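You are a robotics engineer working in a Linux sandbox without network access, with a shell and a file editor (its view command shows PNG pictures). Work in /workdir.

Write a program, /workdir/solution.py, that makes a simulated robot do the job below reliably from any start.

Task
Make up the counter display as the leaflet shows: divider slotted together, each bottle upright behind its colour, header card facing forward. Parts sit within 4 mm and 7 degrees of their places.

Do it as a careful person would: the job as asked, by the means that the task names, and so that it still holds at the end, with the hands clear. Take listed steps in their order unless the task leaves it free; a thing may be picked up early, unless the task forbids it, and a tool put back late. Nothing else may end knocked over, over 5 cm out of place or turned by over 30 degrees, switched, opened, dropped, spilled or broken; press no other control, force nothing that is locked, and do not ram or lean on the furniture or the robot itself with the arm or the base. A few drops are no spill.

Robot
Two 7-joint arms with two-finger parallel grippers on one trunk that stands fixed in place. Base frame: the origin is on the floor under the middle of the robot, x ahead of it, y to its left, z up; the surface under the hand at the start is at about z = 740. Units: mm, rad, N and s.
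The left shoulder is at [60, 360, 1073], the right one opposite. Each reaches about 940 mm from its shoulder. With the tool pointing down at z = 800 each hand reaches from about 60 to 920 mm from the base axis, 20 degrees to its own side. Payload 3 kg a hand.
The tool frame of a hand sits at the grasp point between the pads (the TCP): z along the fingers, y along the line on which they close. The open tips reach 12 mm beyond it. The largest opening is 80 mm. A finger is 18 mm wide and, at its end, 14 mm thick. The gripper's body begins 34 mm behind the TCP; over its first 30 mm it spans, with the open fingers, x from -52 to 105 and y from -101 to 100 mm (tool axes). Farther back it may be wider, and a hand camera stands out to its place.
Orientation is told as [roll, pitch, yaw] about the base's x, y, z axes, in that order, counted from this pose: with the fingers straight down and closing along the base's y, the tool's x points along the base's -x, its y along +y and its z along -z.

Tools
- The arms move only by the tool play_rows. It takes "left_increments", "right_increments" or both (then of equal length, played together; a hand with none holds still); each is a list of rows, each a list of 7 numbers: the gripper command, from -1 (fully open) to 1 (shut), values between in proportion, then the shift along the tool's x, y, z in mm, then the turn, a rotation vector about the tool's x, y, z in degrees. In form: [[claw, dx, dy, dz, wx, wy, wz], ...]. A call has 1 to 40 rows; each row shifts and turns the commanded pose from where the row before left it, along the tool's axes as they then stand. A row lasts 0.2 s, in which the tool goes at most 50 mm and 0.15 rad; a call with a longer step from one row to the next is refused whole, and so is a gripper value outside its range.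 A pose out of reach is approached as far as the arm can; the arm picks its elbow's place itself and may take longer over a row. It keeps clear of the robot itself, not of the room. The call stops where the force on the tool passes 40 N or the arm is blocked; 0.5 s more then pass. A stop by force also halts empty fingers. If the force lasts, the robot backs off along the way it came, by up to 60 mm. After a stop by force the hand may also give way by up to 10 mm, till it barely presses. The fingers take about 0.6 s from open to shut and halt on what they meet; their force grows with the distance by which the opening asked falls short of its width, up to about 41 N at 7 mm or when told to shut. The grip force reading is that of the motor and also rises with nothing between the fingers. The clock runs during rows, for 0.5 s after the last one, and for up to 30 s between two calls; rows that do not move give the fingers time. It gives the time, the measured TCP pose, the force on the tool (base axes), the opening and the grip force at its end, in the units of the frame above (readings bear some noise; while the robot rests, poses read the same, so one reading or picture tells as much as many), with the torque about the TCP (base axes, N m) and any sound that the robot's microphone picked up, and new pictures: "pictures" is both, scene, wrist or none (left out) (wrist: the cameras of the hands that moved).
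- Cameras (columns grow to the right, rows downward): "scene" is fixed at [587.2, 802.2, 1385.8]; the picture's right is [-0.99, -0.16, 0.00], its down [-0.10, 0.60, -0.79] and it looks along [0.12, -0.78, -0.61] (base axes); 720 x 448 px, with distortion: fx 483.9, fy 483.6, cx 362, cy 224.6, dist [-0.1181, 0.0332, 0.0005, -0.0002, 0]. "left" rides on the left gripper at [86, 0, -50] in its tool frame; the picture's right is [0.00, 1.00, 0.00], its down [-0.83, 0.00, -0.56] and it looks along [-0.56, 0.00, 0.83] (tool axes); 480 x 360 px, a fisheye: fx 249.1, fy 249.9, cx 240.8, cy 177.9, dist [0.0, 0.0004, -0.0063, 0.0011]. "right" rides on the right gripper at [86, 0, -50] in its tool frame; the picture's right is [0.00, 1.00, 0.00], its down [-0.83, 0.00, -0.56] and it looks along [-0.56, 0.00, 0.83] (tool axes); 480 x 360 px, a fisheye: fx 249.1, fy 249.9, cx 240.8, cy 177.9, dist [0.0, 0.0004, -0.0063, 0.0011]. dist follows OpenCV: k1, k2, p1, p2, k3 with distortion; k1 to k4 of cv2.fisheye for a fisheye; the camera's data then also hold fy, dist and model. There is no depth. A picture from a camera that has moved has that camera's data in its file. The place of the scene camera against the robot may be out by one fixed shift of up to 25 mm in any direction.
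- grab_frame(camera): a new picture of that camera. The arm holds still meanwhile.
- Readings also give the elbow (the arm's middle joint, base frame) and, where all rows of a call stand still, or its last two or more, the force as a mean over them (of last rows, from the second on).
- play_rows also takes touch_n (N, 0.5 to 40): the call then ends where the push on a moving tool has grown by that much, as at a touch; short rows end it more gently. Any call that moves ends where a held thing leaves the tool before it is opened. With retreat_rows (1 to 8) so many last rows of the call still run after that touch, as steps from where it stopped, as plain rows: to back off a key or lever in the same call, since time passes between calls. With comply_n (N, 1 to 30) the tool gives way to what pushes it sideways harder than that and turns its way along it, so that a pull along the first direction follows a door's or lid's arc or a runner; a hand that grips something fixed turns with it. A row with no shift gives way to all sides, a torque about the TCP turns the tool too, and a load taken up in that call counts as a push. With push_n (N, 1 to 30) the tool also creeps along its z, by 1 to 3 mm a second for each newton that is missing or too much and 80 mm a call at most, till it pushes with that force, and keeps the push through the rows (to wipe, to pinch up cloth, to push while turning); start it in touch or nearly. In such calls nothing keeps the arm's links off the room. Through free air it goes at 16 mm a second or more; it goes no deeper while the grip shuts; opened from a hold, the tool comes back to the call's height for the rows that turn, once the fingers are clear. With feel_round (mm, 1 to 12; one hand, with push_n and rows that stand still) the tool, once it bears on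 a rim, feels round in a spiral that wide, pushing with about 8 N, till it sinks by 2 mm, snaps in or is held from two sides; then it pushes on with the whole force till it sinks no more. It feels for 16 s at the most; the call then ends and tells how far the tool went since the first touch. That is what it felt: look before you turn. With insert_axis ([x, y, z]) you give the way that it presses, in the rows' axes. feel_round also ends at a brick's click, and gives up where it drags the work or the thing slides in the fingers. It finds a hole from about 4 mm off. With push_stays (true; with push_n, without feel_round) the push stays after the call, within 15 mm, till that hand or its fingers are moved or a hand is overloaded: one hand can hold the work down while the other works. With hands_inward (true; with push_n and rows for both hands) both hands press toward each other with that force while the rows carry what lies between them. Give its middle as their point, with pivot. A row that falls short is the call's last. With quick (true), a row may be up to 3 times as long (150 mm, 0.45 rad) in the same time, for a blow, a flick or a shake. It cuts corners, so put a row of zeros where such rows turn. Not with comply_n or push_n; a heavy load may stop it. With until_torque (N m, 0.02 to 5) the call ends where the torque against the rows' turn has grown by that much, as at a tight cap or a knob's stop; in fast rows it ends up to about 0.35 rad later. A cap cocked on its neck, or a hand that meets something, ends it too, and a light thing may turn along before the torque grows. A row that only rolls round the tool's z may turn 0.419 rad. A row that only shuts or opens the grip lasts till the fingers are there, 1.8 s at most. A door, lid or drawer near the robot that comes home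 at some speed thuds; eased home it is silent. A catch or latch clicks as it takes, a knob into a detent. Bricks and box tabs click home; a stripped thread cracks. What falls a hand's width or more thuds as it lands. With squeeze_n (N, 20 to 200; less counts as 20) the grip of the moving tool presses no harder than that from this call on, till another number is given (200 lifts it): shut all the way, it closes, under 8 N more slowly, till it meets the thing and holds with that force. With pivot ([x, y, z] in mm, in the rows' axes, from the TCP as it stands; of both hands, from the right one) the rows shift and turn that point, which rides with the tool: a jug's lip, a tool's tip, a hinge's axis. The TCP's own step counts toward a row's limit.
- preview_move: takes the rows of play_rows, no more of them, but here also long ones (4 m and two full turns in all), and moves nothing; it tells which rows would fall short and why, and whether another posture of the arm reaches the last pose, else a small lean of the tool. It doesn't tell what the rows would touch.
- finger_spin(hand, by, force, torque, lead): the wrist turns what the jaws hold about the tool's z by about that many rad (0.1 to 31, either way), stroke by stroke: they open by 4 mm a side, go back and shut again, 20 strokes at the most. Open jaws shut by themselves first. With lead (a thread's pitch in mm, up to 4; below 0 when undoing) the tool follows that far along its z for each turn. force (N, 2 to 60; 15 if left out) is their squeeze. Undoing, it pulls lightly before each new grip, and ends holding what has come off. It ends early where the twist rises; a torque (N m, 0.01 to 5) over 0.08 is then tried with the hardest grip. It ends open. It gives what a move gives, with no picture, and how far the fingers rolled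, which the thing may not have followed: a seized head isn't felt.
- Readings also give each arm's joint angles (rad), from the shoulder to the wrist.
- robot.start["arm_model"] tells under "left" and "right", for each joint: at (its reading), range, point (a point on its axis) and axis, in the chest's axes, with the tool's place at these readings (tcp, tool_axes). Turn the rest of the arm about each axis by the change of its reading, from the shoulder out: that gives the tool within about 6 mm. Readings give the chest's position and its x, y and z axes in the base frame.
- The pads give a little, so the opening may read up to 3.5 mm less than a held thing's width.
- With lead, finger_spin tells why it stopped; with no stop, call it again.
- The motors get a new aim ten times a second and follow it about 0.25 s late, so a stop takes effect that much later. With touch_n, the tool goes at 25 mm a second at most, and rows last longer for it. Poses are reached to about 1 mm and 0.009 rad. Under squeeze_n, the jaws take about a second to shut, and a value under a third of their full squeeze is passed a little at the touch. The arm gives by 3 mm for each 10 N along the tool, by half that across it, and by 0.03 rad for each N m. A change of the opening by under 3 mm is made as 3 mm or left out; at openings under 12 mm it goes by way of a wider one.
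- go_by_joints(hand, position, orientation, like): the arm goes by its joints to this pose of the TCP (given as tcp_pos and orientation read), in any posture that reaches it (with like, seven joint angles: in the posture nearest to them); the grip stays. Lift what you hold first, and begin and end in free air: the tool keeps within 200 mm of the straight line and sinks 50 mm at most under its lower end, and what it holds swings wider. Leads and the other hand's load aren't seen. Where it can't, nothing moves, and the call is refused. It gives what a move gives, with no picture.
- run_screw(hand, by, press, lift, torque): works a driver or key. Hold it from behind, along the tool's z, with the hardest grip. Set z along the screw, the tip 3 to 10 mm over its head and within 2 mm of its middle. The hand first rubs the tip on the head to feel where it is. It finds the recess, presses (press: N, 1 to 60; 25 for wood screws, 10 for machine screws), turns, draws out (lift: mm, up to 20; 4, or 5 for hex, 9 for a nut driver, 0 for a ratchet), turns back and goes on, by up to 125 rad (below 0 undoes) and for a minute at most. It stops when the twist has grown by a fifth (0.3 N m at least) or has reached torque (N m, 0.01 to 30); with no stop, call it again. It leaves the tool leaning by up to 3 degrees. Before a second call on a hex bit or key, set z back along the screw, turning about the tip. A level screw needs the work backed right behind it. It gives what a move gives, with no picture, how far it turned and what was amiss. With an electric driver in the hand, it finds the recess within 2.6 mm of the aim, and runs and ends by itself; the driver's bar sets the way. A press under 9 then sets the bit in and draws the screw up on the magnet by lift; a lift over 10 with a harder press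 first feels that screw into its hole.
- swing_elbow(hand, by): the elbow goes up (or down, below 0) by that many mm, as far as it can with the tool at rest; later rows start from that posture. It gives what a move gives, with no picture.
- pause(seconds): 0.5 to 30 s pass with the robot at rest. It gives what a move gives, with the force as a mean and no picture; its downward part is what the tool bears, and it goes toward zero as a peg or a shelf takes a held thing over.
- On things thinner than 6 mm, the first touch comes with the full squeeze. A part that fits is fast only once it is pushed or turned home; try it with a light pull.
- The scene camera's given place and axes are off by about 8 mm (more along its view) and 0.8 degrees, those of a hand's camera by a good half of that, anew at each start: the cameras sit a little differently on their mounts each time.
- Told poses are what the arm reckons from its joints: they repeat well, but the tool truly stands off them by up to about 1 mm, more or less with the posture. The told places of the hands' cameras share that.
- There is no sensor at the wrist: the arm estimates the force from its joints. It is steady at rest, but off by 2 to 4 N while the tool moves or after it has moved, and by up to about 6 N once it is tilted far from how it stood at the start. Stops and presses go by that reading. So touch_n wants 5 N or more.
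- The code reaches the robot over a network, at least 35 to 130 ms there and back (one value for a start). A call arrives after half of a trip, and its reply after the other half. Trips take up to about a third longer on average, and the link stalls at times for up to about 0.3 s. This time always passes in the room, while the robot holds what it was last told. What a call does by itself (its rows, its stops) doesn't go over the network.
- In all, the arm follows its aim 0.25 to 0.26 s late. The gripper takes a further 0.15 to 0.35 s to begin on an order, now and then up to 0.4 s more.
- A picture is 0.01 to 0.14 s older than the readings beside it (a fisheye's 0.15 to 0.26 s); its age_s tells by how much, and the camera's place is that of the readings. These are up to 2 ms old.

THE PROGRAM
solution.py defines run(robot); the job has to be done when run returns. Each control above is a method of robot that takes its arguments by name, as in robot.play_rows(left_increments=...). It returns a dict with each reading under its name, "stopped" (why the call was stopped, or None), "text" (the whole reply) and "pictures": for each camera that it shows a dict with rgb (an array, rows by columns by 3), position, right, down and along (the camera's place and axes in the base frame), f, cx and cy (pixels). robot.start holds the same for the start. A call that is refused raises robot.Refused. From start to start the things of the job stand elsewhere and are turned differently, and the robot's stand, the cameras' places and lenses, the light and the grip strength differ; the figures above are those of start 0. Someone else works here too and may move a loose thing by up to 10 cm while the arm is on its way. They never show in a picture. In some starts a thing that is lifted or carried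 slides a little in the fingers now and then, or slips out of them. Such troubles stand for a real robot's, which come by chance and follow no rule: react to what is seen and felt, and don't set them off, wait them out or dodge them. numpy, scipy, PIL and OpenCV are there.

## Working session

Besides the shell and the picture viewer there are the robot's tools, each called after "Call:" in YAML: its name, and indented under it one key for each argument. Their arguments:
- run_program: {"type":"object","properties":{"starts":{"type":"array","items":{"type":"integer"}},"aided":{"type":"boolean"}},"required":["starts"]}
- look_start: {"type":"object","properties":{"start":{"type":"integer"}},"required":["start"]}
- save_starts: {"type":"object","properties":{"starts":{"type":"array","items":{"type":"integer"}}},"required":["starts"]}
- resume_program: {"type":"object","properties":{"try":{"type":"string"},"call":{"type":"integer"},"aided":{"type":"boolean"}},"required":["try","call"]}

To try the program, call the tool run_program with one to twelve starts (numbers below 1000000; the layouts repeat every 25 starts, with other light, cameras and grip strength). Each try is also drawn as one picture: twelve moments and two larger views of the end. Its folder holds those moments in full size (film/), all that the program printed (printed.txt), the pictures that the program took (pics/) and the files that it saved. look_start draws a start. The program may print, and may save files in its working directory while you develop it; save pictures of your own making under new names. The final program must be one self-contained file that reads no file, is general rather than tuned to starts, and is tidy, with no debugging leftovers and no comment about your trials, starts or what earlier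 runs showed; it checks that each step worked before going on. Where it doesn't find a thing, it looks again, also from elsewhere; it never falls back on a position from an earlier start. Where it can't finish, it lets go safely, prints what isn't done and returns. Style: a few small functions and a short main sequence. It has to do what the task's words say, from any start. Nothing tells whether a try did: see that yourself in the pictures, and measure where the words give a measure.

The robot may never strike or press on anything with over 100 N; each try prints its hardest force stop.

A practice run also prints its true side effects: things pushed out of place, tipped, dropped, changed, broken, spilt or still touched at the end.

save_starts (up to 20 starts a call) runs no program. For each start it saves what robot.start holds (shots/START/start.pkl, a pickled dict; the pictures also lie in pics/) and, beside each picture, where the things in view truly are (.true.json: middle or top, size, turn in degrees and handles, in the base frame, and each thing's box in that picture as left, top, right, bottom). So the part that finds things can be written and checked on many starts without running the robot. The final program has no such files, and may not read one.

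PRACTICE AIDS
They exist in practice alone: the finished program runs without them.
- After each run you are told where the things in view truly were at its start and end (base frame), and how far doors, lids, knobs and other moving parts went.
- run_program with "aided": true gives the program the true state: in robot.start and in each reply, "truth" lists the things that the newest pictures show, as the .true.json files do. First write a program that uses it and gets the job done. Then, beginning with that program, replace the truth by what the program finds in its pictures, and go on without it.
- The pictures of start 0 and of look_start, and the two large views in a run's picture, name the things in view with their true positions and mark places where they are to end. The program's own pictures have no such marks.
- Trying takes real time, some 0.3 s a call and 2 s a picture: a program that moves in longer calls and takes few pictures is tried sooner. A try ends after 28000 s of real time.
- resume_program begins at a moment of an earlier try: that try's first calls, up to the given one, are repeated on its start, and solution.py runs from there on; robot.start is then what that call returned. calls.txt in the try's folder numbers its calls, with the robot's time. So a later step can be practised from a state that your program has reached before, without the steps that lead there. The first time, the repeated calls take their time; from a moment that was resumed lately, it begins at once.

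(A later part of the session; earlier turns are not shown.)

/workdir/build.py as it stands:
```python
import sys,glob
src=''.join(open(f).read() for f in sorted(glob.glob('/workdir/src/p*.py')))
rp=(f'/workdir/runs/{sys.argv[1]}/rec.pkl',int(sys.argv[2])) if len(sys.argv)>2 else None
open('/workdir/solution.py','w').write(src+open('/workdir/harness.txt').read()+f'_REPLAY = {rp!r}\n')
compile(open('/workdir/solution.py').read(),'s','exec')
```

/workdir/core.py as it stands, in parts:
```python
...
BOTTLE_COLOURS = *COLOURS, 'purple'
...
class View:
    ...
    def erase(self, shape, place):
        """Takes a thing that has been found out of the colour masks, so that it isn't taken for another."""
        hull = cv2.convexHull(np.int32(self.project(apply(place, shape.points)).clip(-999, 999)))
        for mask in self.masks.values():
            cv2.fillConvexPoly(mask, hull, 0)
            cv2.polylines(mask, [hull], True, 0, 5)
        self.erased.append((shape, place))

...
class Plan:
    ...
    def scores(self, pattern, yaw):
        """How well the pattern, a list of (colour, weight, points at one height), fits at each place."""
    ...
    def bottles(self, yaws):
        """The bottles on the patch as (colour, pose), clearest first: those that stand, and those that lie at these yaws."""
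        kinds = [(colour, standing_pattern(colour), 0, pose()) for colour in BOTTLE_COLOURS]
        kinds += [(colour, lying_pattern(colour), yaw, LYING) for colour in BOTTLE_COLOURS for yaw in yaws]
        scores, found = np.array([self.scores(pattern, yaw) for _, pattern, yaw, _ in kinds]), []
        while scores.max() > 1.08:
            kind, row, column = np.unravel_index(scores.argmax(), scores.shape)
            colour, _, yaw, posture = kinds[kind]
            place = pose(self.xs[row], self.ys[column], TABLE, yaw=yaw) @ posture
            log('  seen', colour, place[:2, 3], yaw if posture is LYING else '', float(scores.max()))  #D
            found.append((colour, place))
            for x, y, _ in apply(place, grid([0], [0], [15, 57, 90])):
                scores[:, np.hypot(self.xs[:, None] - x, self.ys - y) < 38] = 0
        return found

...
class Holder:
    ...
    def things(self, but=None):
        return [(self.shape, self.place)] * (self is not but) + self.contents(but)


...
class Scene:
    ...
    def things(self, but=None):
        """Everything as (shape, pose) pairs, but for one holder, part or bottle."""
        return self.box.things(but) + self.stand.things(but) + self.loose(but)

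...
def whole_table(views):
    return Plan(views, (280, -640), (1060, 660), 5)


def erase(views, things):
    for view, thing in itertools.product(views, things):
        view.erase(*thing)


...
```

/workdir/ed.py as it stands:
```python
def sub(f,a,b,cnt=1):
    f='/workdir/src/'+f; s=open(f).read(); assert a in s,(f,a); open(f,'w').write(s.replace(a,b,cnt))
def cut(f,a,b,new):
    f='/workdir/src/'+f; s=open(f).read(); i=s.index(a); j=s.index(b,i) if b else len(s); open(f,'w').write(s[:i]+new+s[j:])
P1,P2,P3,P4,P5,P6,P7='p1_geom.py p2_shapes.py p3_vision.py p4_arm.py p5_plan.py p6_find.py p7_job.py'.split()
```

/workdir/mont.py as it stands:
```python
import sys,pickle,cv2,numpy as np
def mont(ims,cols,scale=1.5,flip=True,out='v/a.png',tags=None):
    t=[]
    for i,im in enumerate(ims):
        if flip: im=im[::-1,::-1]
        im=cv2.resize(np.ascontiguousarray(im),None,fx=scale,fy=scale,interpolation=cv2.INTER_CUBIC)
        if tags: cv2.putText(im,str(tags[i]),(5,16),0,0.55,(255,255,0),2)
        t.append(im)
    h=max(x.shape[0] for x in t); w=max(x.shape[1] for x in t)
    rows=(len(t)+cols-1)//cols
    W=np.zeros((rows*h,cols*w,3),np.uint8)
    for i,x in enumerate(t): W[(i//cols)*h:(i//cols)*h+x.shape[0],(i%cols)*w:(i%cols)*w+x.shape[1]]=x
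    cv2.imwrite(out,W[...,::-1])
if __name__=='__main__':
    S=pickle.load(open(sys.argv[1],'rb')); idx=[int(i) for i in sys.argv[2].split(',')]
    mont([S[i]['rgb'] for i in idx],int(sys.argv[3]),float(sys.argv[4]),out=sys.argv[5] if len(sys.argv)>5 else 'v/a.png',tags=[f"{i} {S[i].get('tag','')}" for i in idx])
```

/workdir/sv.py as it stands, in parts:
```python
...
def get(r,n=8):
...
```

```bash
cd /workdir && cat t14.py sv.py dev.py rp.py tr.py; ls runs sv
```

```text
from sv import *
import time,sys
class R: start=pickle.load(open('shots/0/start.pkl','rb'))
for r in NAMES:
    if r in('019_start1','018_start9'): continue
    t=time.time()
    vs,sc,B,d=get(r); left,right=Arm(R,'left'),Arm(R,'right')
    erase(vs,sc.stand.things()+sc.box.things())
    list_bottles(sc,vs); map_table(sc,vs); sc.box.home,sc.stand.home=sc.box.place,sc.stand.place
    ok=lambda:[round(min([np.linalg.norm(b.place[:2,3]-c) for n,c in B if n==b.colour]+[999])) for b in sc.bottles]
    a=ok(); t1=time.time(); list_bottles(sc,vs[4:],range(0,360,15)); t1=time.time()-t1; b=ok()
    stand=sc.stand; goal=plan_stand(stand,left)
    on_stand = [(STAND, pose()), (HEADER, HEADER_ASIDE), *((CARDS[name], local) for name, local in stand.parts.items())]
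    obstacles = cloud(sc.loose() + [(shape, base @ local) for shape, local in on_stand for base in (stand.place, goal)])
    P=[plan_box(sc,left,right,o) for o in (obstacles,np.r_[obstacles,sc.fixtures])]
    print(r[4:],len(a),max(a),len(b),max(b),sum(not is_upright(x.place) for x in sc.bottles),'%.0fs'%t1,len(sc.fixtures),[(round(p[0]),np.round(numbers(p[1])-numbers(sc.box.place))[[0,1,5]].tolist()) for p in P],[round(float(x),1) for b in sc.bottles if (x:=bottle_grip(right,b.place,sc.obstacles(but=b))[1])>0],'%.0fs'%(time.time()-t))
from dev import *
import os
NAMES=sorted(f[:-4] for f in os.listdir('/workdir/sv'))
def get(r,n=8):
    d=pickle.load(open('/workdir/sv/%s.pkl'%r,'rb'))
    vs=[]
    for s,p,H,g in d['frames'][:n]:
        v=View(p,d['mounts'][s],[(hand_in_view(g),H)]); v.side=s; vs.append(v)
    sc=Scene(); sc.box.place=d['box']; sc.stand.place=d['stand']
    B={}
    for t in d['truth']:
        if 'bottle' in t['name']: B[(t['name'].split()[0],tuple(t['centre'][:2]))]=1
    return vs,sc,[(c,np.array(p)) for c,p in B],d
import glob,pickle,time,cv2,numpy as np
np.set_printoptions(suppress=True,linewidth=200,precision=2)
def load(upto='p9'):
    src=''.join(open(f).read() for f in sorted(glob.glob('/workdir/src/p*.py')) if f.split('/')[-1][:2]<=upto)
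    open('/workdir/core.py','w').write(src)
load()
from core import *
from mont import mont
def hand_of(c):
    r=c['read'];h=c['cam']; return pose(*r[h+'_tcp_pos'],*np.degrees(r[h+'_orientation'])),r[h+'_finger_gap']
_hs={}
def view_of(c,mount=np.eye(4)):
    H,g=hand_of(c); g=round(g)
    if g not in _hs: _hs[g]=hand_in_view(g)
    return View(c,mount,[(_hs[g],H)])
def truth_of(S):
    T={}
    for c in S:
        for t in c.get('truth') or []: T.setdefault(t['name'],{}).setdefault(tuple(t['centre']),t)
    return {k:list(v.values()) for k,v in T.items()}
def tpose(t): return pose(t['centre'][0],t['centre'][1],t['foot_top_z'][0],yaw=t['yaw'])
def overlay(v,items,scale=3,crop=True,blockers=(),pad=15):
    im=cv2.resize(v.rgb.astype(np.uint8),None,fx=scale,fy=scale,interpolation=cv2.INTER_CUBIC); al=[]
    for k,(sh,pl) in enumerate(items):
        p,_=v.outline(sh,pl,blockers)
        if not len(p): continue
        uv=(v.project(apply(pl,p))+0.5)*scale-0.5; al.append(uv)
        for u in uv: cv2.circle(im,(int(u[0]*16),int(u[1]*16)),16,[(255,0,0),(0,255,255),(255,0,255)][k%3],-1,cv2.LINE_AA,4)
    if crop and al:
        al=np.concatenate(al); a=np.maximum(al.min(0)-pad*scale,0).astype(int); b=(al.max(0)+pad*scale).astype(int); im=im[a[1]:b[1],a[0]:b[0]]
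    return im
RUNS10=[100,101,102,103,104,105,106,107,108,109,113,122]
def union(parts):
    b=[]
    for sh,off in parts:
        for lo,hi in zip(sh.low+off,sh.high+off): b.append(np.c_[lo,hi].ravel())
    return Blocks(*b)
import core
core.log=lambda *a:None
import json
def layout(s):
    T={}
    for c in ['scene','left','right']:
        for t in json.load(open(f'shots/{s}/pics/000_{c}.true.json'))['things']: T[(t['name'],tuple(t['centre']))]=t
    sc=Scene()
    for t in T.values():
        if 'box' in t['name']: sc.box=tpose(t)
        if 'long' in t['name']: sc.stand=sc.stand_home=pose(*t['centre'][:2],740,yaw=t['yaw'])@pose(y=-55)
        if 'bottle' in t['name']: sc.bottles.append(Bottle(t['name'].split()[0],t['centre'][:2]))
    class R: start=pickle.load(open(f'shots/{s}/start.pkl','rb'))
    return sc,Arm(R,'left'),Arm(R,'right')
"""offline replay helpers"""
import sys,glob,pickle,types,numpy as np,cv2
from mont import mont
def module(src=None):
    src=src or ''.join(open(f).read() for f in sorted(glob.glob('/workdir/'+__import__('os').environ.get('SRC','src')+'/p*.py')))+open('/workdir/harness.txt').read()+'_REPLAY=None\n'
    m=types.ModuleType('sol'); exec(compile(src,'sol','exec'),m.__dict__); return m
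M=module()
globals().update({k:v for k,v in M.__dict__.items() if not k.startswith('__')})
def rundir(r): return sorted(glob.glob(f'/workdir/runs/{r}*'))[0]
_c={}
def rec(r):
    if r not in _c: _c.clear(); _c[r]=pickle.load(open(rundir(r)+'/rec.pkl','rb'))
    return _c[r]
def mounts(r):
    out=[]
    for l in open(rundir(r)+'/log.txt'):
        if ' mount [' in l: out.append(pose(*map(float,l.split('[')[1].split(']')[0].split())))
    return dict(zip(('right','left'),out))
def hand(r,n,side):
    for c in rec(r)['calls'][:n][::-1]:
        if side+'_tcp_pos' in c[2]: return pose(*c[2][side+'_tcp_pos'],*np.degrees(c[2][side+'_orientation'])),c[2][side+'_finger_gap']
def view(r,n):
    """view of call n (1-based, a grab_frame)"""
    c=rec(r)['calls'][n-1]; assert c[0]=='grab_frame',c[0]
    side=c[1]['camera']; H,g=hand(r,n,side)
    v=View(M._unpack(c[2])['pictures'][side],mounts(r).get(side,np.eye(4)),[(hand_in_view(g),H)]); v.hand=H; v.gap=g; v.truth=c[2].get('truth'); v.side=side; v.n=n
    return v
def frames(r,a=0,b=9999): return [i+1 for i,c in enumerate(rec(r)['calls']) if c[0]=='grab_frame' and a<=i+1<=b]
def overlay(v,items,scale=3,crop=True,blockers=(),pad=15,draw=True):
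    im=cv2.resize(v.rgb.astype(np.uint8),None,fx=scale,fy=scale,interpolation=cv2.INTER_CUBIC); al=[]
    for k,(sh,pl) in enumerate(items):
        p,_=v.outline(sh,pl,blockers)
        if not len(p): continue
        uv=(v.project(apply(pl,p))+0.5)*scale-0.5; al.append(uv)
        if draw:
          for u in uv: cv2.circle(im,(int(u[0]*16),int(u[1]*16)),16,[(255,0,0),(0,255,255),(255,0,255)][k%3],-1,cv2.LINE_AA,4)
    if crop and al:
        al=np.concatenate(al); a=np.maximum(al.min(0)-pad*scale,0).astype(int); b=(al.max(0)+pad*scale).astype(int); im=im[a[1]:b[1],a[0]:b[0]]
    return im
def show(r,ns,cols=3,scale=1,crop=None):
    ims=[view(r,n).rgb.astype(np.uint8) for n in ns]
    if crop: ims=[im[crop[1]:crop[3],crop[0]:crop[2]] for im in ims]
    mont(ims,cols,scale,True,'/workdir/v/a.png',ns)
def truth(r,n,key):
    return [(t['name'],t['centre'],t['yaw'],t['tilt']) for t in rec(r)['calls'][n-1][2].get('truth') or [] if key in t['name']]
if __name__=='__main__':
    a=sys.argv; ns=[int(x) for x in a[2].split(',')] if '-' not in a[2] else frames(a[1],*map(int,a[2].split('-')))
    show(a[1],ns,int(a[3]) if len(a)>3 else 3,float(a[4]) if len(a)>4 else 1,list(map(int,a[5].split(','))) if len(a)>5 else None)
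"""truth of the held thing relative to the hand at each picture"""
import sys
from rp import *
r=sys.argv[1]; a,b=(int(sys.argv[2]),int(sys.argv[3])) if len(sys.argv)>2 else (0,9999)
for n in frames(r,a,b):
    c=rec(r)['calls'][n-1]; side=c[1]['camera']; H,g=hand(r,n,side)
    if not(1.5<g<3.6 or 5<g<30 and not 15<g<23): continue
    T=[t for t in c[2].get('truth') or [] if any(k in t['name'] for k in('strip','header','bottle')) and 'stand' not in t['name']]
    t=min(T,key=lambda t:np.linalg.norm(np.array(t['centre'])-H[:3,3]))
    bx=[(t['centre'][:2],t['yaw']) for t in c[2]['truth'] if 'box' in t['name']]
    print(n,t['name'][:12],np.round(apply(inverse(H),t['centre']),1),'yaw',round(wrap(t['yaw']-numbers(H)[5]),1),'tilt',t['tilt'],'g',g,bx)
runs:
002_start1
004_start4
005_start22
006_start4
007_start4
008_start4
009_start4
010_start100
010_start101
010_start102
010_start103
010_start104
010_start105
010_start106
010_start107
010_start108
010_start109
010_start113
010_start122
011_start0
012_start0
013_start0
014_start0
015_start0
016_start0
016_start1
017_start0
017_start1
018_start1
018_start13
018_start6
018_start9
019_start1
019_start13
019_start6
020_start16
020_start18
020_start24
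020_start3
020_start5
020_start9

sv:
017_start0.pkl
017_start1.pkl
018_start9.pkl
019_start1.pkl
019_start13.pkl
019_start6.pkl
020_start16.pkl
020_start18.pkl
020_start24.pkl
020_start3.pkl
020_start5.pkl
020_start9.pkl
```

```bash
cd /workdir && nproc && cat > t15.py <<'E'
from sv import *
import core
core.log=lambda *a:print(*a)
for r in ('020_start5','020_start9'):
    vs,sc,B,d=get(r)
    erase(vs,sc.stand.things()+sc.box.things())
    print(sorted((n,tuple(c)) for n,c in B))
    whole_table(vs[4:]).bottles(range(0,360,15)); print()
    whole_table(vs[4:]).bottles(()); print()
E
python t15.py
```

```text
2
[('blue', (np.float64(616.0), np.float64(-237.0))), ('blue', (np.float64(700.0), np.float64(-502.0))), ('orange', (np.float64(698.0), np.float64(-289.0))), ('orange', (np.float64(927.0), np.float64(-315.0))), ('pink', (np.float64(603.0), np.float64(-412.0))), ('pink', (np.float64(815.0), np.float64(-509.0))), ('purple', (np.float64(725.0), np.float64(-382.0))), ('white', (np.float64(586.0), np.float64(-332.0))), ('white', (np.float64(839.0), np.float64(-297.0)))]
  seen orange [ 700. -290.]  1.4612295627593994
  seen blue [ 620. -235.]  1.4393422603607178
  seen pink [ 600. -410.]  1.4165751934051514
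  seen white [ 590. -335.]  1.4076036214828491
  seen white [ 920.06 -314.75] 165 1.3544998168945312
  seen pink [ 810. -505.]  1.3467509746551514
  seen blue [ 695. -495.]  1.3188954591751099
  seen purple [ 730. -385.]  1.3102376461029053
  seen white [1035.06 -234.75] 165 1.179358959197998
  seen white [ 960. -232.] 90 1.1279075145721436
  seen white [935.  13.] 90 1.0997016429901123
  seen white [935.25  15.06] 285 1.0991175174713135

  seen orange [ 700. -290.]  1.4612295627593994
  seen blue [ 620. -235.]  1.4393422603607178
  seen pink [ 600. -410.]  1.4165751934051514
  seen white [ 590. -335.]  1.4076036214828491
  seen pink [ 810. -505.]  1.3467509746551514
  seen orange [ 925. -315.]  1.3368571996688843
  seen blue [ 695. -495.]  1.3188954591751099
  seen purple [ 730. -385.]  1.3102376461029053
  seen white [ 835. -295.]  1.2788218259811401

[('blue', (np.float64(633.0), np.float64(16.0))), ('blue', (np.float64(725.0), np.float64(-249.0))), ('orange', (np.float64(665.0), np.float64(-83.0))), ('orange', (np.float64(824.0), np.float64(-164.0))), ('pink', (np.float64(646.0), np.float64(-308.0))), ('pink', (np.float64(938.0), np.float64(-160.0))), ('purple', (np.float64(725.0), np.float64(-182.0))), ('white', (np.float64(637.0), np.float64(-173.0))), ('white', (np.float64(804.0), np.float64(-37.0)))]
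  seen pink [ 645. -305.]  1.5019704103469849
  seen white [ 640. -170.]  1.481231689453125
  seen orange [665. -85.]  1.442746877670288
  seen orange [ 820. -165.]  1.4241788387298584
  seen blue [ 730. -250.]  1.4222829341888428
  seen purple [ 730. -180.]  1.405548334121704
  seen white [815. -35.]  1.345585823059082
  seen pink [ 935. -160.]  1.3123382329940796
  seen white [ 985.25 -630.06] 75 1.2177307605743408
  seen blue [635.  10.]  1.1510865688323975
  seen white [1034.75  240.06] 255 1.1072717905044556
  seen white [1000.  -42.] 90 1.0811498165130615

  seen pink [ 645. -305.]  1.5019704103469849
  seen white [ 640. -170.]  1.481231689453125
  seen orange [665. -85.]  1.442746877670288
  seen orange [ 820. -165.]  1.4241788387298584
  seen blue [ 730. -250.]  1.4222829341888428
  seen purple [ 730. -180.]  1.405548334121704
  seen white [815. -35.]  1.345585823059082
  seen pink [ 935. -160.]  1.3123382329940796
  seen blue [635.  10.]  1.1510865688323975
```

```bash
cd /workdir && python - <<'E'
from ed import *
sub(P3,"""        while scores.max() > 1.08:
""","""        standing = scores[:len(BOTTLE_COLOURS)]
        standing[standing > 1.08] += 0.15
        while scores.max() > 1.08:
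""")
sub(P3,"clearest first: those that stand, and those that lie at these yaws.","those that stand before those that lie at these yaws.")
E
python build.py
```

```text
(no output)
```

Call:
run_program:
  starts: [2,9,3]
  aided: true

```text
start 2: the program ran to its end; ended at 431 s after 290 calls; force stops 0; side effects: none; picture: runs/021_start2/film.png
truly, at the start (base frame, mm): counter box middle [770.0, -114.0, 771.0], turned 15.0 degrees; long divider strip middle [820.0, 210.0, 777.0], turned -85.0 degrees; short divider strip middle [655.0, 195.0, 777.0], turned -85.0 degrees; short divider strip middle [710.0, 200.0, 777.0], turned -85.0 degrees; short divider strip middle [765.0, 205.0, 777.0], turned -85.0 degrees; header card middle [873.0, 214.0, 833.0], turned -85.0 degrees; blue display bottle middle [752.0, -237.0, 797.0], turned -97.0 degrees; white display bottle middle [598.0, -310.0, 797.0], turned 24.0 degrees; pink display bottle middle [599.0, -452.0, 797.0], turned -126.0 degrees; orange display bottle middle [601.0, -182.0, 797.0], turned -135.0 degrees; blue display bottle middle [679.0, -465.0, 797.0], turned 173.0 degrees; white display bottle middle [825.0, -241.0, 797.0], turned -92.0 degrees; orange display bottle middle [746.0, -302.0, 797.0], turned -76.0 degrees; pink display bottle middle [777.0, -476.0, 797.0], turned -35.0 degrees; purple display bottle middle [725.0, -382.0, 797.0], turned -67.0 degrees; strip stand middle [765.0, 205.0, 752.0], turned -85.0 degrees
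truly, at the end (base frame, mm): counter box middle [686.0, -38.0, 771.0], turned 15.0 degrees; long divider strip middle [687.0, -42.0, 773.0], turned 17.0 degrees; short divider strip middle [687.0, -41.0, 773.0], turned -73.0 degrees; short divider strip middle [643.0, -55.0, 773.0], turned -74.0 degrees; short divider strip middle [734.0, 223.0, 765.0], turned -85.0 degrees; header card middle [869.0, 302.0, 830.0], turned -86.0 degrees; blue display bottle middle [752.0, -237.0, 797.0], turned -97.0 degrees; white display bottle middle [598.0, -310.0, 797.0], turned 24.0 degrees; pink display bottle middle [599.0, -452.0, 797.0], turned -126.0 degrees; orange display bottle middle [601.0, -182.0, 797.0], turned -135.0 degrees; blue display bottle middle [679.0, -465.0, 797.0], turned 173.0 degrees; white display bottle middle [825.0, -241.0, 797.0], turned -92.0 degrees; orange display bottle middle [746.0, -302.0, 797.0], turned -76.0 degrees; pink display bottle middle [777.0, -476.0, 797.0], turned -35.0 degrees; purple display bottle middle [725.0, -382.0, 797.0], turned -67.0 degrees
Stopped: the left arm is held up.
Stopped: there is no free spot on the table.
Not in the display: the header, 8 of the bottles.

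start 9: the program ran to its end; ended at 837 s after 547 calls; force stops 0; side effects: none; picture: runs/021_start9/film.png
truly, at the start (base frame, mm): counter box middle [760.0, 134.0, 771.0], turned 174.0 degrees; long divider strip middle [875.0, 406.0, 777.0], turned -120.0 degrees; short divider strip middle [732.0, 490.0, 777.0], turned -120.0 degrees; short divider strip middle [780.0, 462.0, 777.0], turned -120.0 degrees; short divider strip middle [827.0, 434.0, 777.0], turned -120.0 degrees; header card middle [921.0, 379.0, 833.0], turned -120.0 degrees; blue display bottle middle [633.0, 16.0, 797.0], turned -139.0 degrees; white display bottle middle [637.0, -173.0, 797.0], turned -44.0 degrees; pink display bottle middle [646.0, -308.0, 797.0], turned -82.0 degrees; orange display bottle middle [665.0, -83.0, 797.0], turned -128.0 degrees; blue display bottle middle [725.0, -249.0, 797.0], turned -94.0 degrees; white display bottle middle [804.0, -37.0, 797.0], turned -72.0 degrees; orange display bottle middle [824.0, -164.0, 797.0], turned -142.0 degrees; pink display bottle middle [938.0, -160.0, 797.0], turned -90.0 degrees; purple display bottle middle [725.0, -182.0, 797.0], turned -67.0 degrees; strip stand middle [827.0, 434.0, 752.0], turned -120.0 degrees
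truly, at the end (base frame, mm): counter box middle [642.0, 58.0, 771.0], turned -98.0 degrees; long divider strip middle [638.0, 59.0, 773.0], turned -97.0 degrees; short divider strip middle [638.0, 59.0, 773.0], turned -7.0 degrees; short divider strip middle [644.0, 104.0, 773.0], turned -7.0 degrees; short divider strip middle [632.0, 14.0, 773.0], turned 173.0 degrees; header card middle [966.0, 450.0, 830.0], turned -121.0 degrees; blue display bottle middle [652.0, -12.0, 801.0], turned 137.0 degrees; white display bottle middle [633.0, -163.0, 797.0], turned -117.0 degrees; pink display bottle middle [646.0, -308.0, 797.0], turned -82.0 degrees; orange display bottle middle [658.0, 34.0, 801.0], turned 154.0 degrees; blue display bottle middle [725.0, -249.0, 797.0], turned -94.0 degrees; white display bottle middle [664.0, 79.0, 801.0], turned -148.0 degrees; orange display bottle middle [824.0, -164.0, 797.0], turned -142.0 degrees; pink display bottle middle [669.0, 123.0, 801.0], turned -155.0 degrees
solution.py:567: UserWarning: Gimbal lock detected. Setting third angle to zero since it is not possible to uniquely determine all angles.
  if not any(self.move(*targets[-1 if attempt else 0:], step=step) for attempt in range(2)):
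Stopped: the right arm is held up.
Not in the display: the header, 4 of the bottles.

start 3: the program ran to its end; ended at 302 s after 207 calls; force stops 0; side effects: none; picture: runs/021_start3/film.png
truly, at the start (base frame, mm): counter box middle [620.0, 122.0, 771.0], turned 101.0 degrees; long divider strip middle [747.0, 333.0, 777.0], turned -87.0 degrees; short divider strip middle [582.0, 324.0, 777.0], turned -87.0 degrees; short divider strip middle [637.0, 327.0, 777.0], turned -87.0 degrees; short divider strip middle [692.0, 330.0, 777.0], turned -87.0 degrees; header card middle [800.0, 336.0, 833.0], turned -87.0 degrees; blue display bottle middle [496.0, -132.0, 797.0], turned -148.0 degrees; white display bottle middle [488.0, -215.0, 797.0], turned -98.0 degrees; pink display bottle middle [509.0, -339.0, 797.0], turned -86.0 degrees; orange display bottle middle [639.0, -82.0, 797.0], turned -100.0 degrees; blue display bottle middle [575.0, -327.0, 797.0], turned -89.0 degrees; white display bottle middle [720.0, -70.0, 797.0], turned -100.0 degrees; orange display bottle middle [715.0, -258.0, 797.0], turned -112.0 degrees; pink display bottle middle [774.0, -321.0, 797.0], turned -95.0 degrees; purple display bottle middle [575.0, -232.0, 797.0], turned -67.0 degrees; strip stand middle [692.0, 330.0, 752.0], turned -87.0 degrees
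truly, at the end (base frame, mm): counter box middle [623.0, 108.0, 771.0], turned 131.0 degrees; long divider strip middle [636.0, 119.0, 745.0], turned -49.0 degrees; short divider strip middle [518.0, 265.0, 741.0], turned -128.0 degrees; short divider strip middle [636.0, 327.0, 777.0], turned -87.0 degrees; short divider strip middle [691.0, 330.0, 777.0], turned -87.0 degrees; header card middle [797.0, 423.0, 830.0], turned -87.0 degrees; blue display bottle middle [496.0, -132.0, 797.0], turned -148.0 degrees; white display bottle middle [488.0, -215.0, 797.0], turned -98.0 degrees; pink display bottle middle [509.0, -339.0, 797.0], turned -86.0 degrees; orange display bottle middle [639.0, -82.0, 797.0], turned -100.0 degrees; blue display bottle middle [575.0, -327.0, 797.0], turned -89.0 degrees; white display bottle middle [720.0, -70.0, 797.0], turned -100.0 degrees; orange display bottle middle [715.0, -258.0, 797.0], turned -112.0 degrees; pink display bottle middle [774.0, -321.0, 797.0], turned -95.0 degrees; purple display bottle middle [575.0, -232.0, 797.0], turned -67.0 degrees
Stopped: the long strip doesn't stand.
Not in the display: the short strip 1, the short strip 2, the short strip 3, the header, 8 of the bottles.
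```

```bash
cd /workdir; ./lg 021_start2 | tail -32; echo; ./lg 021_start3 60
```

```text
211 find_card short strip 2 [-0.4 -55.6 8.0 -1.0 0.0 0.0] 0.88
217 confirm stand [718.1 201.9 -84.0] moved [1.5 0.9 -0.0] 0.94
224 confirm box [687.0 -35.4 14.6] moved [0.5 -0.5 0.2] 0.94
224 corner -0.40 0.54 -0.43 0.54
224 card_in_hand [-21.9 1.8 -47.2 -0.0 -0.1 0.1] 0.81
224 long [-0.3 0.4 0.0 0.0 0.0 0.1] 0.81
228 seated [2.5 -0.0 -0.1 -0.0 -0.0 -0.1]
236 confirm box [686.9 -37.8 15.3] moved [-0.7 -2.2 0.7] 0.95
236 find_card short strip 2 [-45.5 -3.2 4.0 0.0 0.0 -90.1] 0.75
241 confirm stand [718.1 203.1 -83.8] moved [-1.1 0.2 0.2] 0.97
241 find_card short strip 3 [-0.4 -1.6 8.0 -1.8 0.0 -0.0] 0.88
247 confirm stand [718.7 201.7 -83.8] moved [1.4 0.4 -0.1] 0.96
254 confirm box [687.1 -38.5 15.4] moved [0.0 -0.8 0.1] 0.96
254 corner -0.40 0.48 -0.36 0.52
254 card_in_hand [-20.9 1.4 -46.6 -0.0 -0.4 0.1] 0.84
254 long [-0.1 0.2 0.0 0.0 0.0 -0.3] 0.77
255   l [745.3 -51.5 867.8 -0.0 4.4 -74.7] e [-4.0 -0.3 -2.1 0.1 -0.3 0.1] g 2.90 F (-0.90 0.90 -0.20) ASTRAY
258   l [736.3 -52.7 793.4 0.0 0.4 -74.7] e [-2.1 6.6 39.6 -0.1 3.7 0.1] g 2.90 F (-1.20 0.80 -0.20) ASTRAY
258 seated [-2.7 6.5 44.0 -0.1 3.7 0.1]
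265 from side [-1.7 -1.3 0.0 0.0 0.0 1.2] 0.96 [-20.9 1.4 -46.6 -0.0 -0.4 0.1] [-21.6 1.4 -46.2 -0.0 -0.9 0.1] 0.75
268 confirm box [686.8 -38.5 15.5] moved [-0.2 0.1 0.1] 0.97
268 corner -0.00 0.49 -0.36 0.52
268 card_in_hand [-20.9 1.1 -46.6 -0.0 -0.4 0.1] 0.81
268 long [-0.3 -2.5 0.0 0.0 0.0 0.2] 0.62
269   l [745.6 -52.8 867.8 -0.0 4.4 -74.6] e [-4.7 -1.3 -2.6 0.0 -0.4 0.0] g 2.90 F (0.10 0.30 -0.80) ASTRAY
270   l [745.6 -52.8 867.8 -0.0 4.4 -74.6] e [-4.5 -1.1 -2.4 0.0 -0.5 0.0] g 2.90 F (0.20 0.30 -0.90) ASTRAY
270 STOPPED the left arm is held up
270 STOPPED there is no free spot on the table
273 confirm stand [718.6 202.4 -83.7] moved [-0.7 -0.0 0.1] 0.96
277 confirm stand [718.8 201.9 -83.8] moved [0.6 0.2 -0.1] 0.70
288 confirm stand [765.8 207.0 -84.8] moved [-1.0 1.2 0.2] 0.79
290 cpu 41.88

62 search stand [691.1 329.5 -86.9] 0.88
62 plan 30.00 [0.0 -10.0] 0.00
67 confirm box [620.4 122.6 101.1] moved [1.3 -0.9 0.0] 0.99
73 confirm box [620.4 122.8 101.1] moved [0.2 -0.0 0.0] 0.94
84 confirm box [620.7 112.0 130.8] moved [-0.1 -1.3 -0.1] 0.98
90 confirm box [620.7 110.3 130.7] moved [-1.3 1.1 -0.0] 0.97
90 labels [16.3 3.1 -0.45 1.4 15.2 26.3 -12.2 -21.9]
90 (pink white orange blue)
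94 confirm stand [692.5 330.3 -86.6] moved [-0.7 1.4 0.3] 0.80
94 find_card header [1.4 109.0 8.0 1.0 0.0 -0.0] 0.91
99 confirm stand [692.8 329.5 -86.6] moved [0.8 0.2 -0.1] 0.83
109 search stand [691.4 329.9 -86.9] 0.87
114 confirm stand [691.7 329.8 -86.7] moved [0.1 0.3 0.2] 0.81
114 find_card long strip [0.7 55.3 8.0 -0.2 0.0 0.0] 0.84
120 confirm stand [691.9 329.3 -86.7] moved [0.5 0.2 0.0] 0.88
127 confirm box [620.1 110.2 130.8] moved [0.3 0.5 0.0] 0.96
127 card_in_hand [-56.4 -0.6 -46.5 -0.0 0.3 -0.2] 0.71
131 seated [4.1 0.1 0.3 -0.2 0.1 0.3]
136 tilt 1.45 0.42
142 tilt 0.89 0.47
144 tilt 0.89 0.50
146 tilt 0.89 0.48
154 confirm box [623.3 107.6 130.9] moved [-4.1 -0.8 0.2] 0.94
154 find_card long strip [0.4 -2.3 4.0 0.0 0.0 180.0] 0.59
159 confirm stand [691.1 330.1 -86.6] moved [-0.8 -0.8 0.1] 0.92
159 find_card short strip 1 [0.9 -110.3 8.0 -1.1 0.0 0.0] 0.83
165 confirm stand [691.8 329.2 -86.6] moved [1.0 0.7 0.0] 0.86
172 confirm box [622.9 107.3 130.8] moved [0.0 0.5 -0.2] 0.94
172 corner 3.30 0.65 -0.69 0.53
172 card_in_hand [-17.4 0.4 -47.0 -0.0 0.1 -0.1] 0.80
172 long [0.5 0.2 0.0 0.0 0.0 -0.2] 0.65
175 seated [-1.0 9.8 65.3 -0.1 3.9 0.0]
182 from side [1.0 -1.8 0.0 0.0 0.0 -0.3] 0.97 [-17.4 0.4 -47.0 -0.0 0.1 -0.1] [-18.6 0.4 -52.4 0.0 -5.6 -0.1] 0.92
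185 confirm box [623.2 107.2 130.8] moved [-0.2 -0.2 0.1] 0.95
185 corner 0.80 0.62 -0.70 0.47
185 card_in_hand [-17.8 0.7 -52.3 0.0 -5.6 -0.1] 0.56
185 long [0.1 1.3 0.0 0.0 0.0 -0.2] 0.31
185 SETBACK the long strip doesn't stand
188 confirm box [623.4 107.1 130.7] moved [-0.2 -0.0 -0.1] 0.97
188 corner -0.00 0.63 -0.70 0.45
188 card_in_hand [-17.8 0.1 -52.3 0.0 -5.6 0.0] 0.57
188 long [-0.2 0.7 0.0 0.0 0.0 -0.1] 0.28
188 SETBACK the long strip doesn't stand
191 confirm box [623.3 107.2 130.8] moved [0.1 0.0 0.0] 0.95
191 corner -0.00 0.65 -0.70 0.46
191 card_in_hand [-17.8 0.3 -52.3 0.0 -5.6 -0.0] 0.51
191 long [0.1 1.0 0.0 0.0 0.0 0.1] 0.23
191 SETBACK the long strip doesn't stand
194 confirm box [623.3 107.2 130.8] moved [-0.0 -0.0 0.0] 0.96
194 corner -0.10 0.64 -0.69 0.48
194 card_in_hand [-17.9 0.2 -52.3 -0.0 -5.6 0.1] 0.59
194 long [0.2 -1.5 0.0 0.0 0.0 -0.2] 0.26
194 SETBACK the long strip doesn't stand
197 confirm box [623.1 107.4 130.8] moved [0.3 0.0 -0.0] 0.96
197 corner -0.40 0.60 -0.70 0.44
197 card_in_hand [-18.3 -0.3 -52.4 -0.0 -5.6 0.3] 0.57
197 long [-0.4 1.1 0.0 0.0 0.0 -0.1] 0.34
197 SETBACK the long strip doesn't stand
200 confirm box [623.1 107.4 130.8] moved [0.0 0.0 0.0] 0.96
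200 corner 0.30 0.59 -0.71 0.45
200 card_in_hand [-18.0 -0.2 -52.3 -0.0 -5.6 0.3] 0.58
200 long [0.0 1.0 0.0 0.0 0.0 -0.1] 0.32
200 SETBACK the long strip doesn't stand
200 STOPPED the long strip doesn't stand
200 set down [476.2 266.5 790.3 -0.0 5.6 -127.2]
207 cpu 37.97
```

```bash
cd /workdir && python tr.py 021_start3 120 200; ./lg 021_start3 159 183 all; python rp.py 021_start3 165,172,174,182,185 3
```

```text
127 long divider [-57.3   0.3 -17.1] yaw -0.5 tilt 0 g 2.9 [([620.0, 111.0], 131.0)]
129 long divider [-57.6   0.2 -17.1] yaw 0.2 tilt 4 g 2.9 [([620.0, 111.0], 131.0)]
136 long divider [-57.8  -0.5 -17.8] yaw 0.3 tilt 0 g 8.0 [([623.0, 108.0], 131.0)]
142 long divider [-57.8  -0.4 -17.8] yaw 0.3 tilt 0 g 8.0 [([623.0, 108.0], 131.0)]
144 long divider [-57.8  -0.4 -17.8] yaw 0.3 tilt 0 g 8.0 [([623.0, 108.0], 131.0)]
146 long divider [-57.8  -0.5 -17.8] yaw 0.3 tilt 0 g 8.0 [([623.0, 108.0], 131.0)]
172 short divide [-19.3   0.7 -26.3] yaw 0.2 tilt 10 g 2.9 [([623.0, 108.0], 131.0)]
174 short divide [-19.1  -0.2 -26.2] yaw 0.1 tilt 6 g 2.9 [([623.0, 108.0], 131.0)]
185 short divide [-21.3   0.1 -23.8] yaw -0.1 tilt 1 g 2.9 [([623.0, 108.0], 131.0)]
188 short divide [-20.6   0.6 -23.5] yaw -0.1 tilt 1 g 2.9 [([623.0, 108.0], 131.0)]
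191 short divide [-20.5   0.3 -23.8] yaw 0.4 tilt 0 g 2.9 [([623.0, 108.0], 131.0)]
194 short divide [-20.5   0.3 -23.8] yaw 0.4 tilt 0 g 2.9 [([623.0, 108.0], 131.0)]
197 short divide [-21.    0.6 -23.7] yaw 0.5 tilt 1 g 2.9 [([623.0, 108.0], 131.0)]
200 short divide [-21.    0.6 -23.7] yaw 0.5 tilt 1 g 2.9 [([623.0, 108.0], 131.0)]
159 confirm stand [691.1 330.1 -86.6] moved [-0.8 -0.8 0.1] 0.92
159 find_card short strip 1 [0.9 -110.3 8.0 -1.1 0.0 0.0] 0.83
160   l [567.5 312.0 940.1 -0.0 0.0 -41.6] e [-0.2 -0.7 0.3 -0.1 -0.0 0.2] g 22.10 F (0.80 0.00 -0.10) 
161   l [567.3 311.9 960.0 -0.1 0.0 -41.5] e [-0.6 -0.6 -0.3 -0.1 -0.0 0.1] g 22.10 F (0.60 -1.10 -1.10) 
162   l [583.8 302.7 960.0 -1.1 -0.0 -86.6] e [0.1 0.1 0.7 0.1 0.3 -0.2] g 22.10 F (0.70 -0.10 0.20) 
163   l [583.8 302.7 830.0 -1.1 -0.0 -86.6] e [-0.5 0.2 -0.1 0.1 0.3 0.0] g 22.10 F (2.20 -1.70 -0.20) 
165 confirm stand [691.8 329.2 -86.6] moved [1.0 0.7 0.0] 0.86
166   l [584.5 301.8 830.0 -1.1 0.0 -86.6] e [-0.0 -0.3 0.1 0.1 0.3 0.0] g 22.10 F (2.40 -2.40 -0.10) 
167   l [583.9 301.7 795.0 -1.1 0.0 -86.6] e [-0.4 -0.0 -0.1 -0.1 -0.1 -0.0] g 22.10 F (1.00 -0.60 0.90) 
168   l [583.9 301.8 795.0 -1.1 -0.0 -86.6] e [-0.3 0.1 0.0 -0.1 -0.1 -0.0] g 2.90 F (1.80 -0.10 1.00) 
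169   l [583.9 301.9 825.0 -1.1 -0.1 -86.6] e [-0.2 -0.4 -0.7 -0.1 -0.1 -0.0] g 2.90 F (1.20 -1.00 -0.10) 
170   l [640.6 122.5 866.0 -0.0 -0.1 -139.1] e [-0.0 -0.2 -0.1 0.0 0.1 0.3] g 2.90 F (1.30 -1.00 1.60) 
172 confirm box [622.9 107.3 130.8] moved [0.0 0.5 -0.2] 0.94
172 corner 3.30 0.65 -0.69 0.53
172 card_in_hand [-17.4 0.4 -47.0 -0.0 0.1 -0.1] 0.80
172 long [0.5 0.2 0.0 0.0 0.0 -0.2] 0.65
173   l [615.1 89.8 868.7 0.0 3.9 -139.1] e [0.1 0.6 0.1 -0.0 0.0 0.0] g 2.90 F (1.60 -0.90 -0.70) 
174 snap
175   l [610.2 97.4 794.0 0.0 -0.1 -139.1] e [0.3 9.9 61.0 -0.1 3.9 0.0] g 2.90 F (0.10 0.10 -0.80) TOUCH 6
175 seated [-1.0 9.8 65.3 -0.1 3.9 0.0]
176   l [616.6 89.8 870.7 -0.1 3.8 -139.1] e [0.7 -0.7 0.1 0.0 0.0 -0.0] g 2.90 F (-0.60 -0.30 -1.20) 
177   l [622.9 107.3 908.8 0.0 0.0 0.0] e [-0.9 -0.0 1.0 -0.1 0.1 -0.5] g 2.90 F (0.80 -0.80 0.40) 
178   r [622.9 -162.7 1020.0 0.0 -30.0 90.0] e [0.4 0.1 -1.1 0.2 0.0 0.2] g 21.40 F (-1.30 -0.60 1.00) 
181   r [622.9 -162.5 1019.8 0.0 0.0 90.1] e [-0.0 -0.3 -0.8 0.1 0.2 0.1] g 21.40 F (-1.00 -2.00 0.40) 
182   r [400.0 -500.0 1060.0 0.0 0.0 0.0] e [-1.3 0.2 -0.1 0.4 -0.2 -0.2] g 21.40 F (-0.60 -0.50 0.80) 
182 from side [1.0 -1.8 0.0 0.0 0.0 -0.3] 0.97 [-17.4 0.4 -47.0 -0.0 0.1 -0.1] [-18.6 0.4 -52.4 0.0 -5.6 -0.1] 0.92
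183   l [637.8 120.6 869.3 -0.0 5.6 -139.1] e [-0.1 -1.4 1.2 0.3 0.0 0.1] g 2.90 F (0.80 -1.80 1.50) Traceback (most recent call last):
  File "/workdir/rp.py", line 48, in <module>
    show(a[1],ns,int(a[3]) if len(a)>3 else 3,float(a[4]) if len(a)>4 else 1,list(map(int,a[5].split(','))) if len(a)>5 else None)
    ~~~~^^^^^^^^^^^^^^^^^^^^^^^^^^^^^^^^^^^^^^^^^^^^^^^^^^^^^^^^^^^^^^^^^^^^^^^^^^^^^^^^^^^^^^^^^^^^^^^^^^^^^^^^^^^^^^^^^^^^^^^^^^
  File "/workdir/rp.py", line 41, in show
    ims=[view(r,n).rgb.astype(np.uint8) for n in ns]
         ~~~~^^^^^
  File "/workdir/rp.py", line 24, in view
    c=rec(r)['calls'][n-1]; assert c[0]=='grab_frame',c[0]
                                   ^^^^^^^^^^^^^^^^^^
AssertionError: play_rows
```

```bash
cd /workdir && ./lg 021_start2 50 130 | grep -v confirm; ./lg 021_start9 50 | grep -v -e confirm -e '  seen' | cut -c1-150
```

```text
59 sight [0.86 0.94 0.92 0.99 0.97 0.97 0.91 0.93] 8
59 sight [0.82 0.92 0.64 0.68 0.93 0.94 0.78 0.89] 5
59 mount [0.9 -1.7 -6.6 -0.1 0.2 -0.2] box [770.7 -113.8 740.0 0.0 0.0 15.1] 7.51 0.34
59   seen white [595.0 -305.0]  1.57
59   seen blue [755.0 -235.0]  1.54
59   seen orange [745.0 -300.0]  1.53
59   seen white [825.0 -235.0]  1.52
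59   seen orange [600.0 -180.0]  1.51
59   seen pink [595.0 -450.0]  1.50
59   seen pink [770.0 -470.0]  1.49
59   seen blue [680.0 -465.0]  1.47
59   seen purple [725.0 -380.0]  1.44
62 search stand [764.9 205.5 -84.9] 0.91
62 plan -0.00 [-90.0 80.0] 0.00
110 labels [26.3 12.1 2.9 7.9 21.7 27.7 -11.6 -17.8]
110 (pink white orange blue)
116 find_card header [1.0 109.7 8.0 1.2 0.0 0.0] 0.97
59 sight [0.99 0.95 0.89 0.89 0.97 0.94 0.93 0.97] 8
59 sight [0.86 0.50 0.61 0.74 0.74 0.71 0.91 0.91] 3
59 mount [0.5 -1.9 5.2 -0.1 -0.5 0.1] box [759.3 132.9 740.0 0.0 0.0 174.1] 7.53 0.35
62 search stand [825.7 432.9 -120.6] 0.91
62 plan -45.00 [-80.0 -40.0] 29.13
68   bottle blue [634.0 15.6] 0.79 0.75
68 bottle grip [634.0 15.6 833.5 0.0 0.0 33.2] 0.00
71   bottle blue [634.0 15.7] 0.78 0.75
74 set down [755.0 -120.0 833.5 0.0 0.0 19.0]
78 plan -270.00 [-120.0 -70.0] 0.37
94 search box [737.9 202.1 174.7] 0.96
94 SETBACK the box is not where it was
94 plan -270.00 [-100.0 -140.0] 1.01
140 labels [19.9 5.7 1.2 3.7 19.1 28.0 -12.8 -22.1]
140 (pink white orange blue)
145 find_card header [0.7 108.8 8.0 -0.2 0.0 0.0] 0.89
160 search stand [643.2 539.8 -120.7] 0.95
165 find_card long strip [0.5 55.0 8.0 -0.3 0.0 0.0] 0.83
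178 card_in_hand [-57.4 -1.3 -46.9 0.0 0.3 0.3] 0.78
182 seated [4.1 0.8 -0.1 -0.2 -0.1 -0.1]
187 tilt 0.26 0.85
189 tilt 0.26 0.84
191 tilt 0.26 0.85
199 find_card long strip [-0.9 -2.2 4.0 0.0 0.0 -0.7] 0.75
204 find_card short strip 1 [0.3 -111.0 8.0 -1.4 0.0 0.0] 0.77
217 corner -2.00 0.83 -0.47 0.78
217 card_in_hand [-23.4 -0.7 -47.4 0.0 0.2 0.6] 0.69
217 long [-0.5 1.0 0.0 0.0 0.0 -0.4] 0.82
221 seated [1.4 0.6 -0.2 0.2 0.3 -0.1]
229 find_card short strip 1 [0.1 -3.1 4.0 0.0 0.0 90.4] 0.66
234 find_card short strip 2 [0.2 -55.1 8.0 -0.7 0.0 -0.0] 0.74
245   l [622.3 104.5 866.1 0.0 0.1 -6.2] e [-30.7 156.9 -31.2 -0.0 0.4 -40.7] g 0.00 F (1.50 0.30 0.30) stopped in row 13 (left hand): the held thing 
245 SETBACK something slipped out of the left hand
259 fallen [580.0 280.0 740.0 0.0 0.0 115.0] 0.80
263 sides (0.87 0.93)
263 pinch [0.00 0.00 25.6 27.2]
294 corner -0.40 0.87 -0.46 0.81
294 card_in_hand [-21.4 -0.5 -47.0 0.0 0.0 0.1] 0.78
294 long [-0.4 -1.0 0.0 0.0 0.0 -0.2] 0.82
298 seated [2.4 0.6 -0.4 -0.1 0.1 -0.2]
306 find_card short strip 2 [-45.0 -2.6 4.0 0.0 0.0 91.1] 0.67
311 find_card short strip 3 [-0.0 -0.9 8.0 -1.1 0.0 0.0] 0.83
324 corner -0.80 0.82 -0.40 0.83
324 card_in_hand [-21.8 0.2 -47.5 -0.0 0.1 -0.0] 0.78
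324 long [0.4 0.0 0.0 0.0 0.0 -0.1] 0.89
328 seated [1.0 0.5 0.1 0.1 0.2 -0.1]
336 find_card short strip 3 [46.3 -3.8 4.0 0.0 0.0 -89.7] 0.61
356   bottle orange [666.1 -82.6] 0.74 0.75
356 bottle grip [666.1 -82.6 833.5 0.0 0.0 24.6] 0.00
359   bottle orange [666.3 -82.9] 0.70 0.75
365 bottle_in_hand [0.2 1.2 -93.5 -0.0 0.0 -0.0] 0.62 [-0.6 0.4 0.8 0.4 0.2 0.0] 0.74
368 bottle_in_hand [-0.5 1.1 -93.5 -0.0 0.0 0.0] 0.63 [-0.6 0.3 0.4 0.3 0.7 0.0] 0.69
370 seated [-0.9 0.9 -0.2 0.2 0.1 -0.4]
376   bottle orange [659.9 33.5] 0.50 0.75
381   bottle white [805.1 -37.1] 0.68 1.00
381 bottle grip [805.1 -37.1 834.9 -0.0 10.0 -156.6] 0.10
387   bottle white [805.9 -36.8] 0.55 1.00
390 set down [800.0 -225.0 834.9 0.0 10.0 -169.6]
401   bottle white [799.0 -225.0] 0.61 1.00
401 bottle grip [799.0 -225.0 833.5 0.0 0.0 10.4] 0.00
404   bottle white [799.2 -224.9] 0.59 1.00
410 bottle_in_hand [0.6 0.6 -93.5 0.0 0.0 0.0] 0.45 [-0.0 0.5 -1.7 0.4 1.9 0.0] 0.65
413 bottle_in_hand [0.6 0.8 -93.5 0.0 0.0 0.0] 0.49 [-1.0 0.3 -2.1 0.2 2.5 0.0] 0.70
415 seated [0.3 -0.4 0.3 -0.1 0.1 0.1]
421   bottle white [664.9 78.9] 0.51 1.00
426   bottle blue [756.2 -120.6] 0.75 0.83
426 bottle grip [756.2 -120.6 833.5 0.0 0.0 19.0] 0.00
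429   bottle blue [756.3 -120.7] 0.78 0.82
435 bottle_in_hand [0.0 0.6 -93.5 0.0 0.0 0.0] 0.62 [-0.0 0.1 -1.9 0.1 1.5 0.0] 0.65
438 bottle_in_hand [-0.2 0.6 -93.5 0.0 0.0 0.0] 0.62 [-0.5 -0.1 -1.5 0.0 1.6 0.0] 0.72
440 seated [0.5 0.0 0.5 0.0 0.0 0.2]
446   bottle blue [653.6 -11.6] 0.69 0.75
451   bottle pink [939.9 -160.2] 0.78 0.89
451 bottle grip [939.9 -160.2 836.5 0.0 40.0 -167.2] 14.99
457   bottle pink [939.9 -160.5] 0.45 1.00
460 set down [830.0 -240.0 836.5 0.0 40.0 -171.1]
471   bottle pink [830.1 -239.2] 0.70 0.87
471 bottle grip [830.1 -239.2 833.5 0.0 0.0 8.9] 0.00
474   bottle pink [830.0 -239.5] 0.76 0.76
480 bottle_in_hand [1.2 0.5 -93.5 0.0 0.0 -0.0] 0.63 [-0.6 -0.0 -0.8 0.0 1.2 0.0] 0.70
483 bottle_in_hand [1.1 0.2 -93.5 0.0 0.0 -0.0] 0.56 [-0.7 0.1 -1.4 0.0 1.8 0.0] 0.70
485 seated [0.3 -0.9 0.0 0.0 -0.4 -0.2]
491   bottle pink [671.3 123.6] 0.66 0.75
510   bottle white [637.5 -173.1] 0.60 1.00
510 bottle grip [637.5 -173.1 833.5 0.0 0.0 17.9] 0.00
513   bottle white [638.4 -172.9] 0.60 1.00
517   r [620.3 84.1 967.5 0.0 0.0 -52.6] e [33.8 -21.1 -4.4 -0.1 0.0 10.8] g 27.50 F (-1.20 0.40 -1.20) ASTRAY
518   r [620.3 84.1 967.5 0.0 0.0 -52.6] e [34.1 -21.3 -4.4 -0.1 0.0 10.9] g 27.50 F (-0.90 0.30 -1.00) ASTRAY
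518 STOPPED the right arm is held up
518 set down [635.0 -165.0 833.5 0.0 0.0 -58.6]
547 cpu 91.42
```

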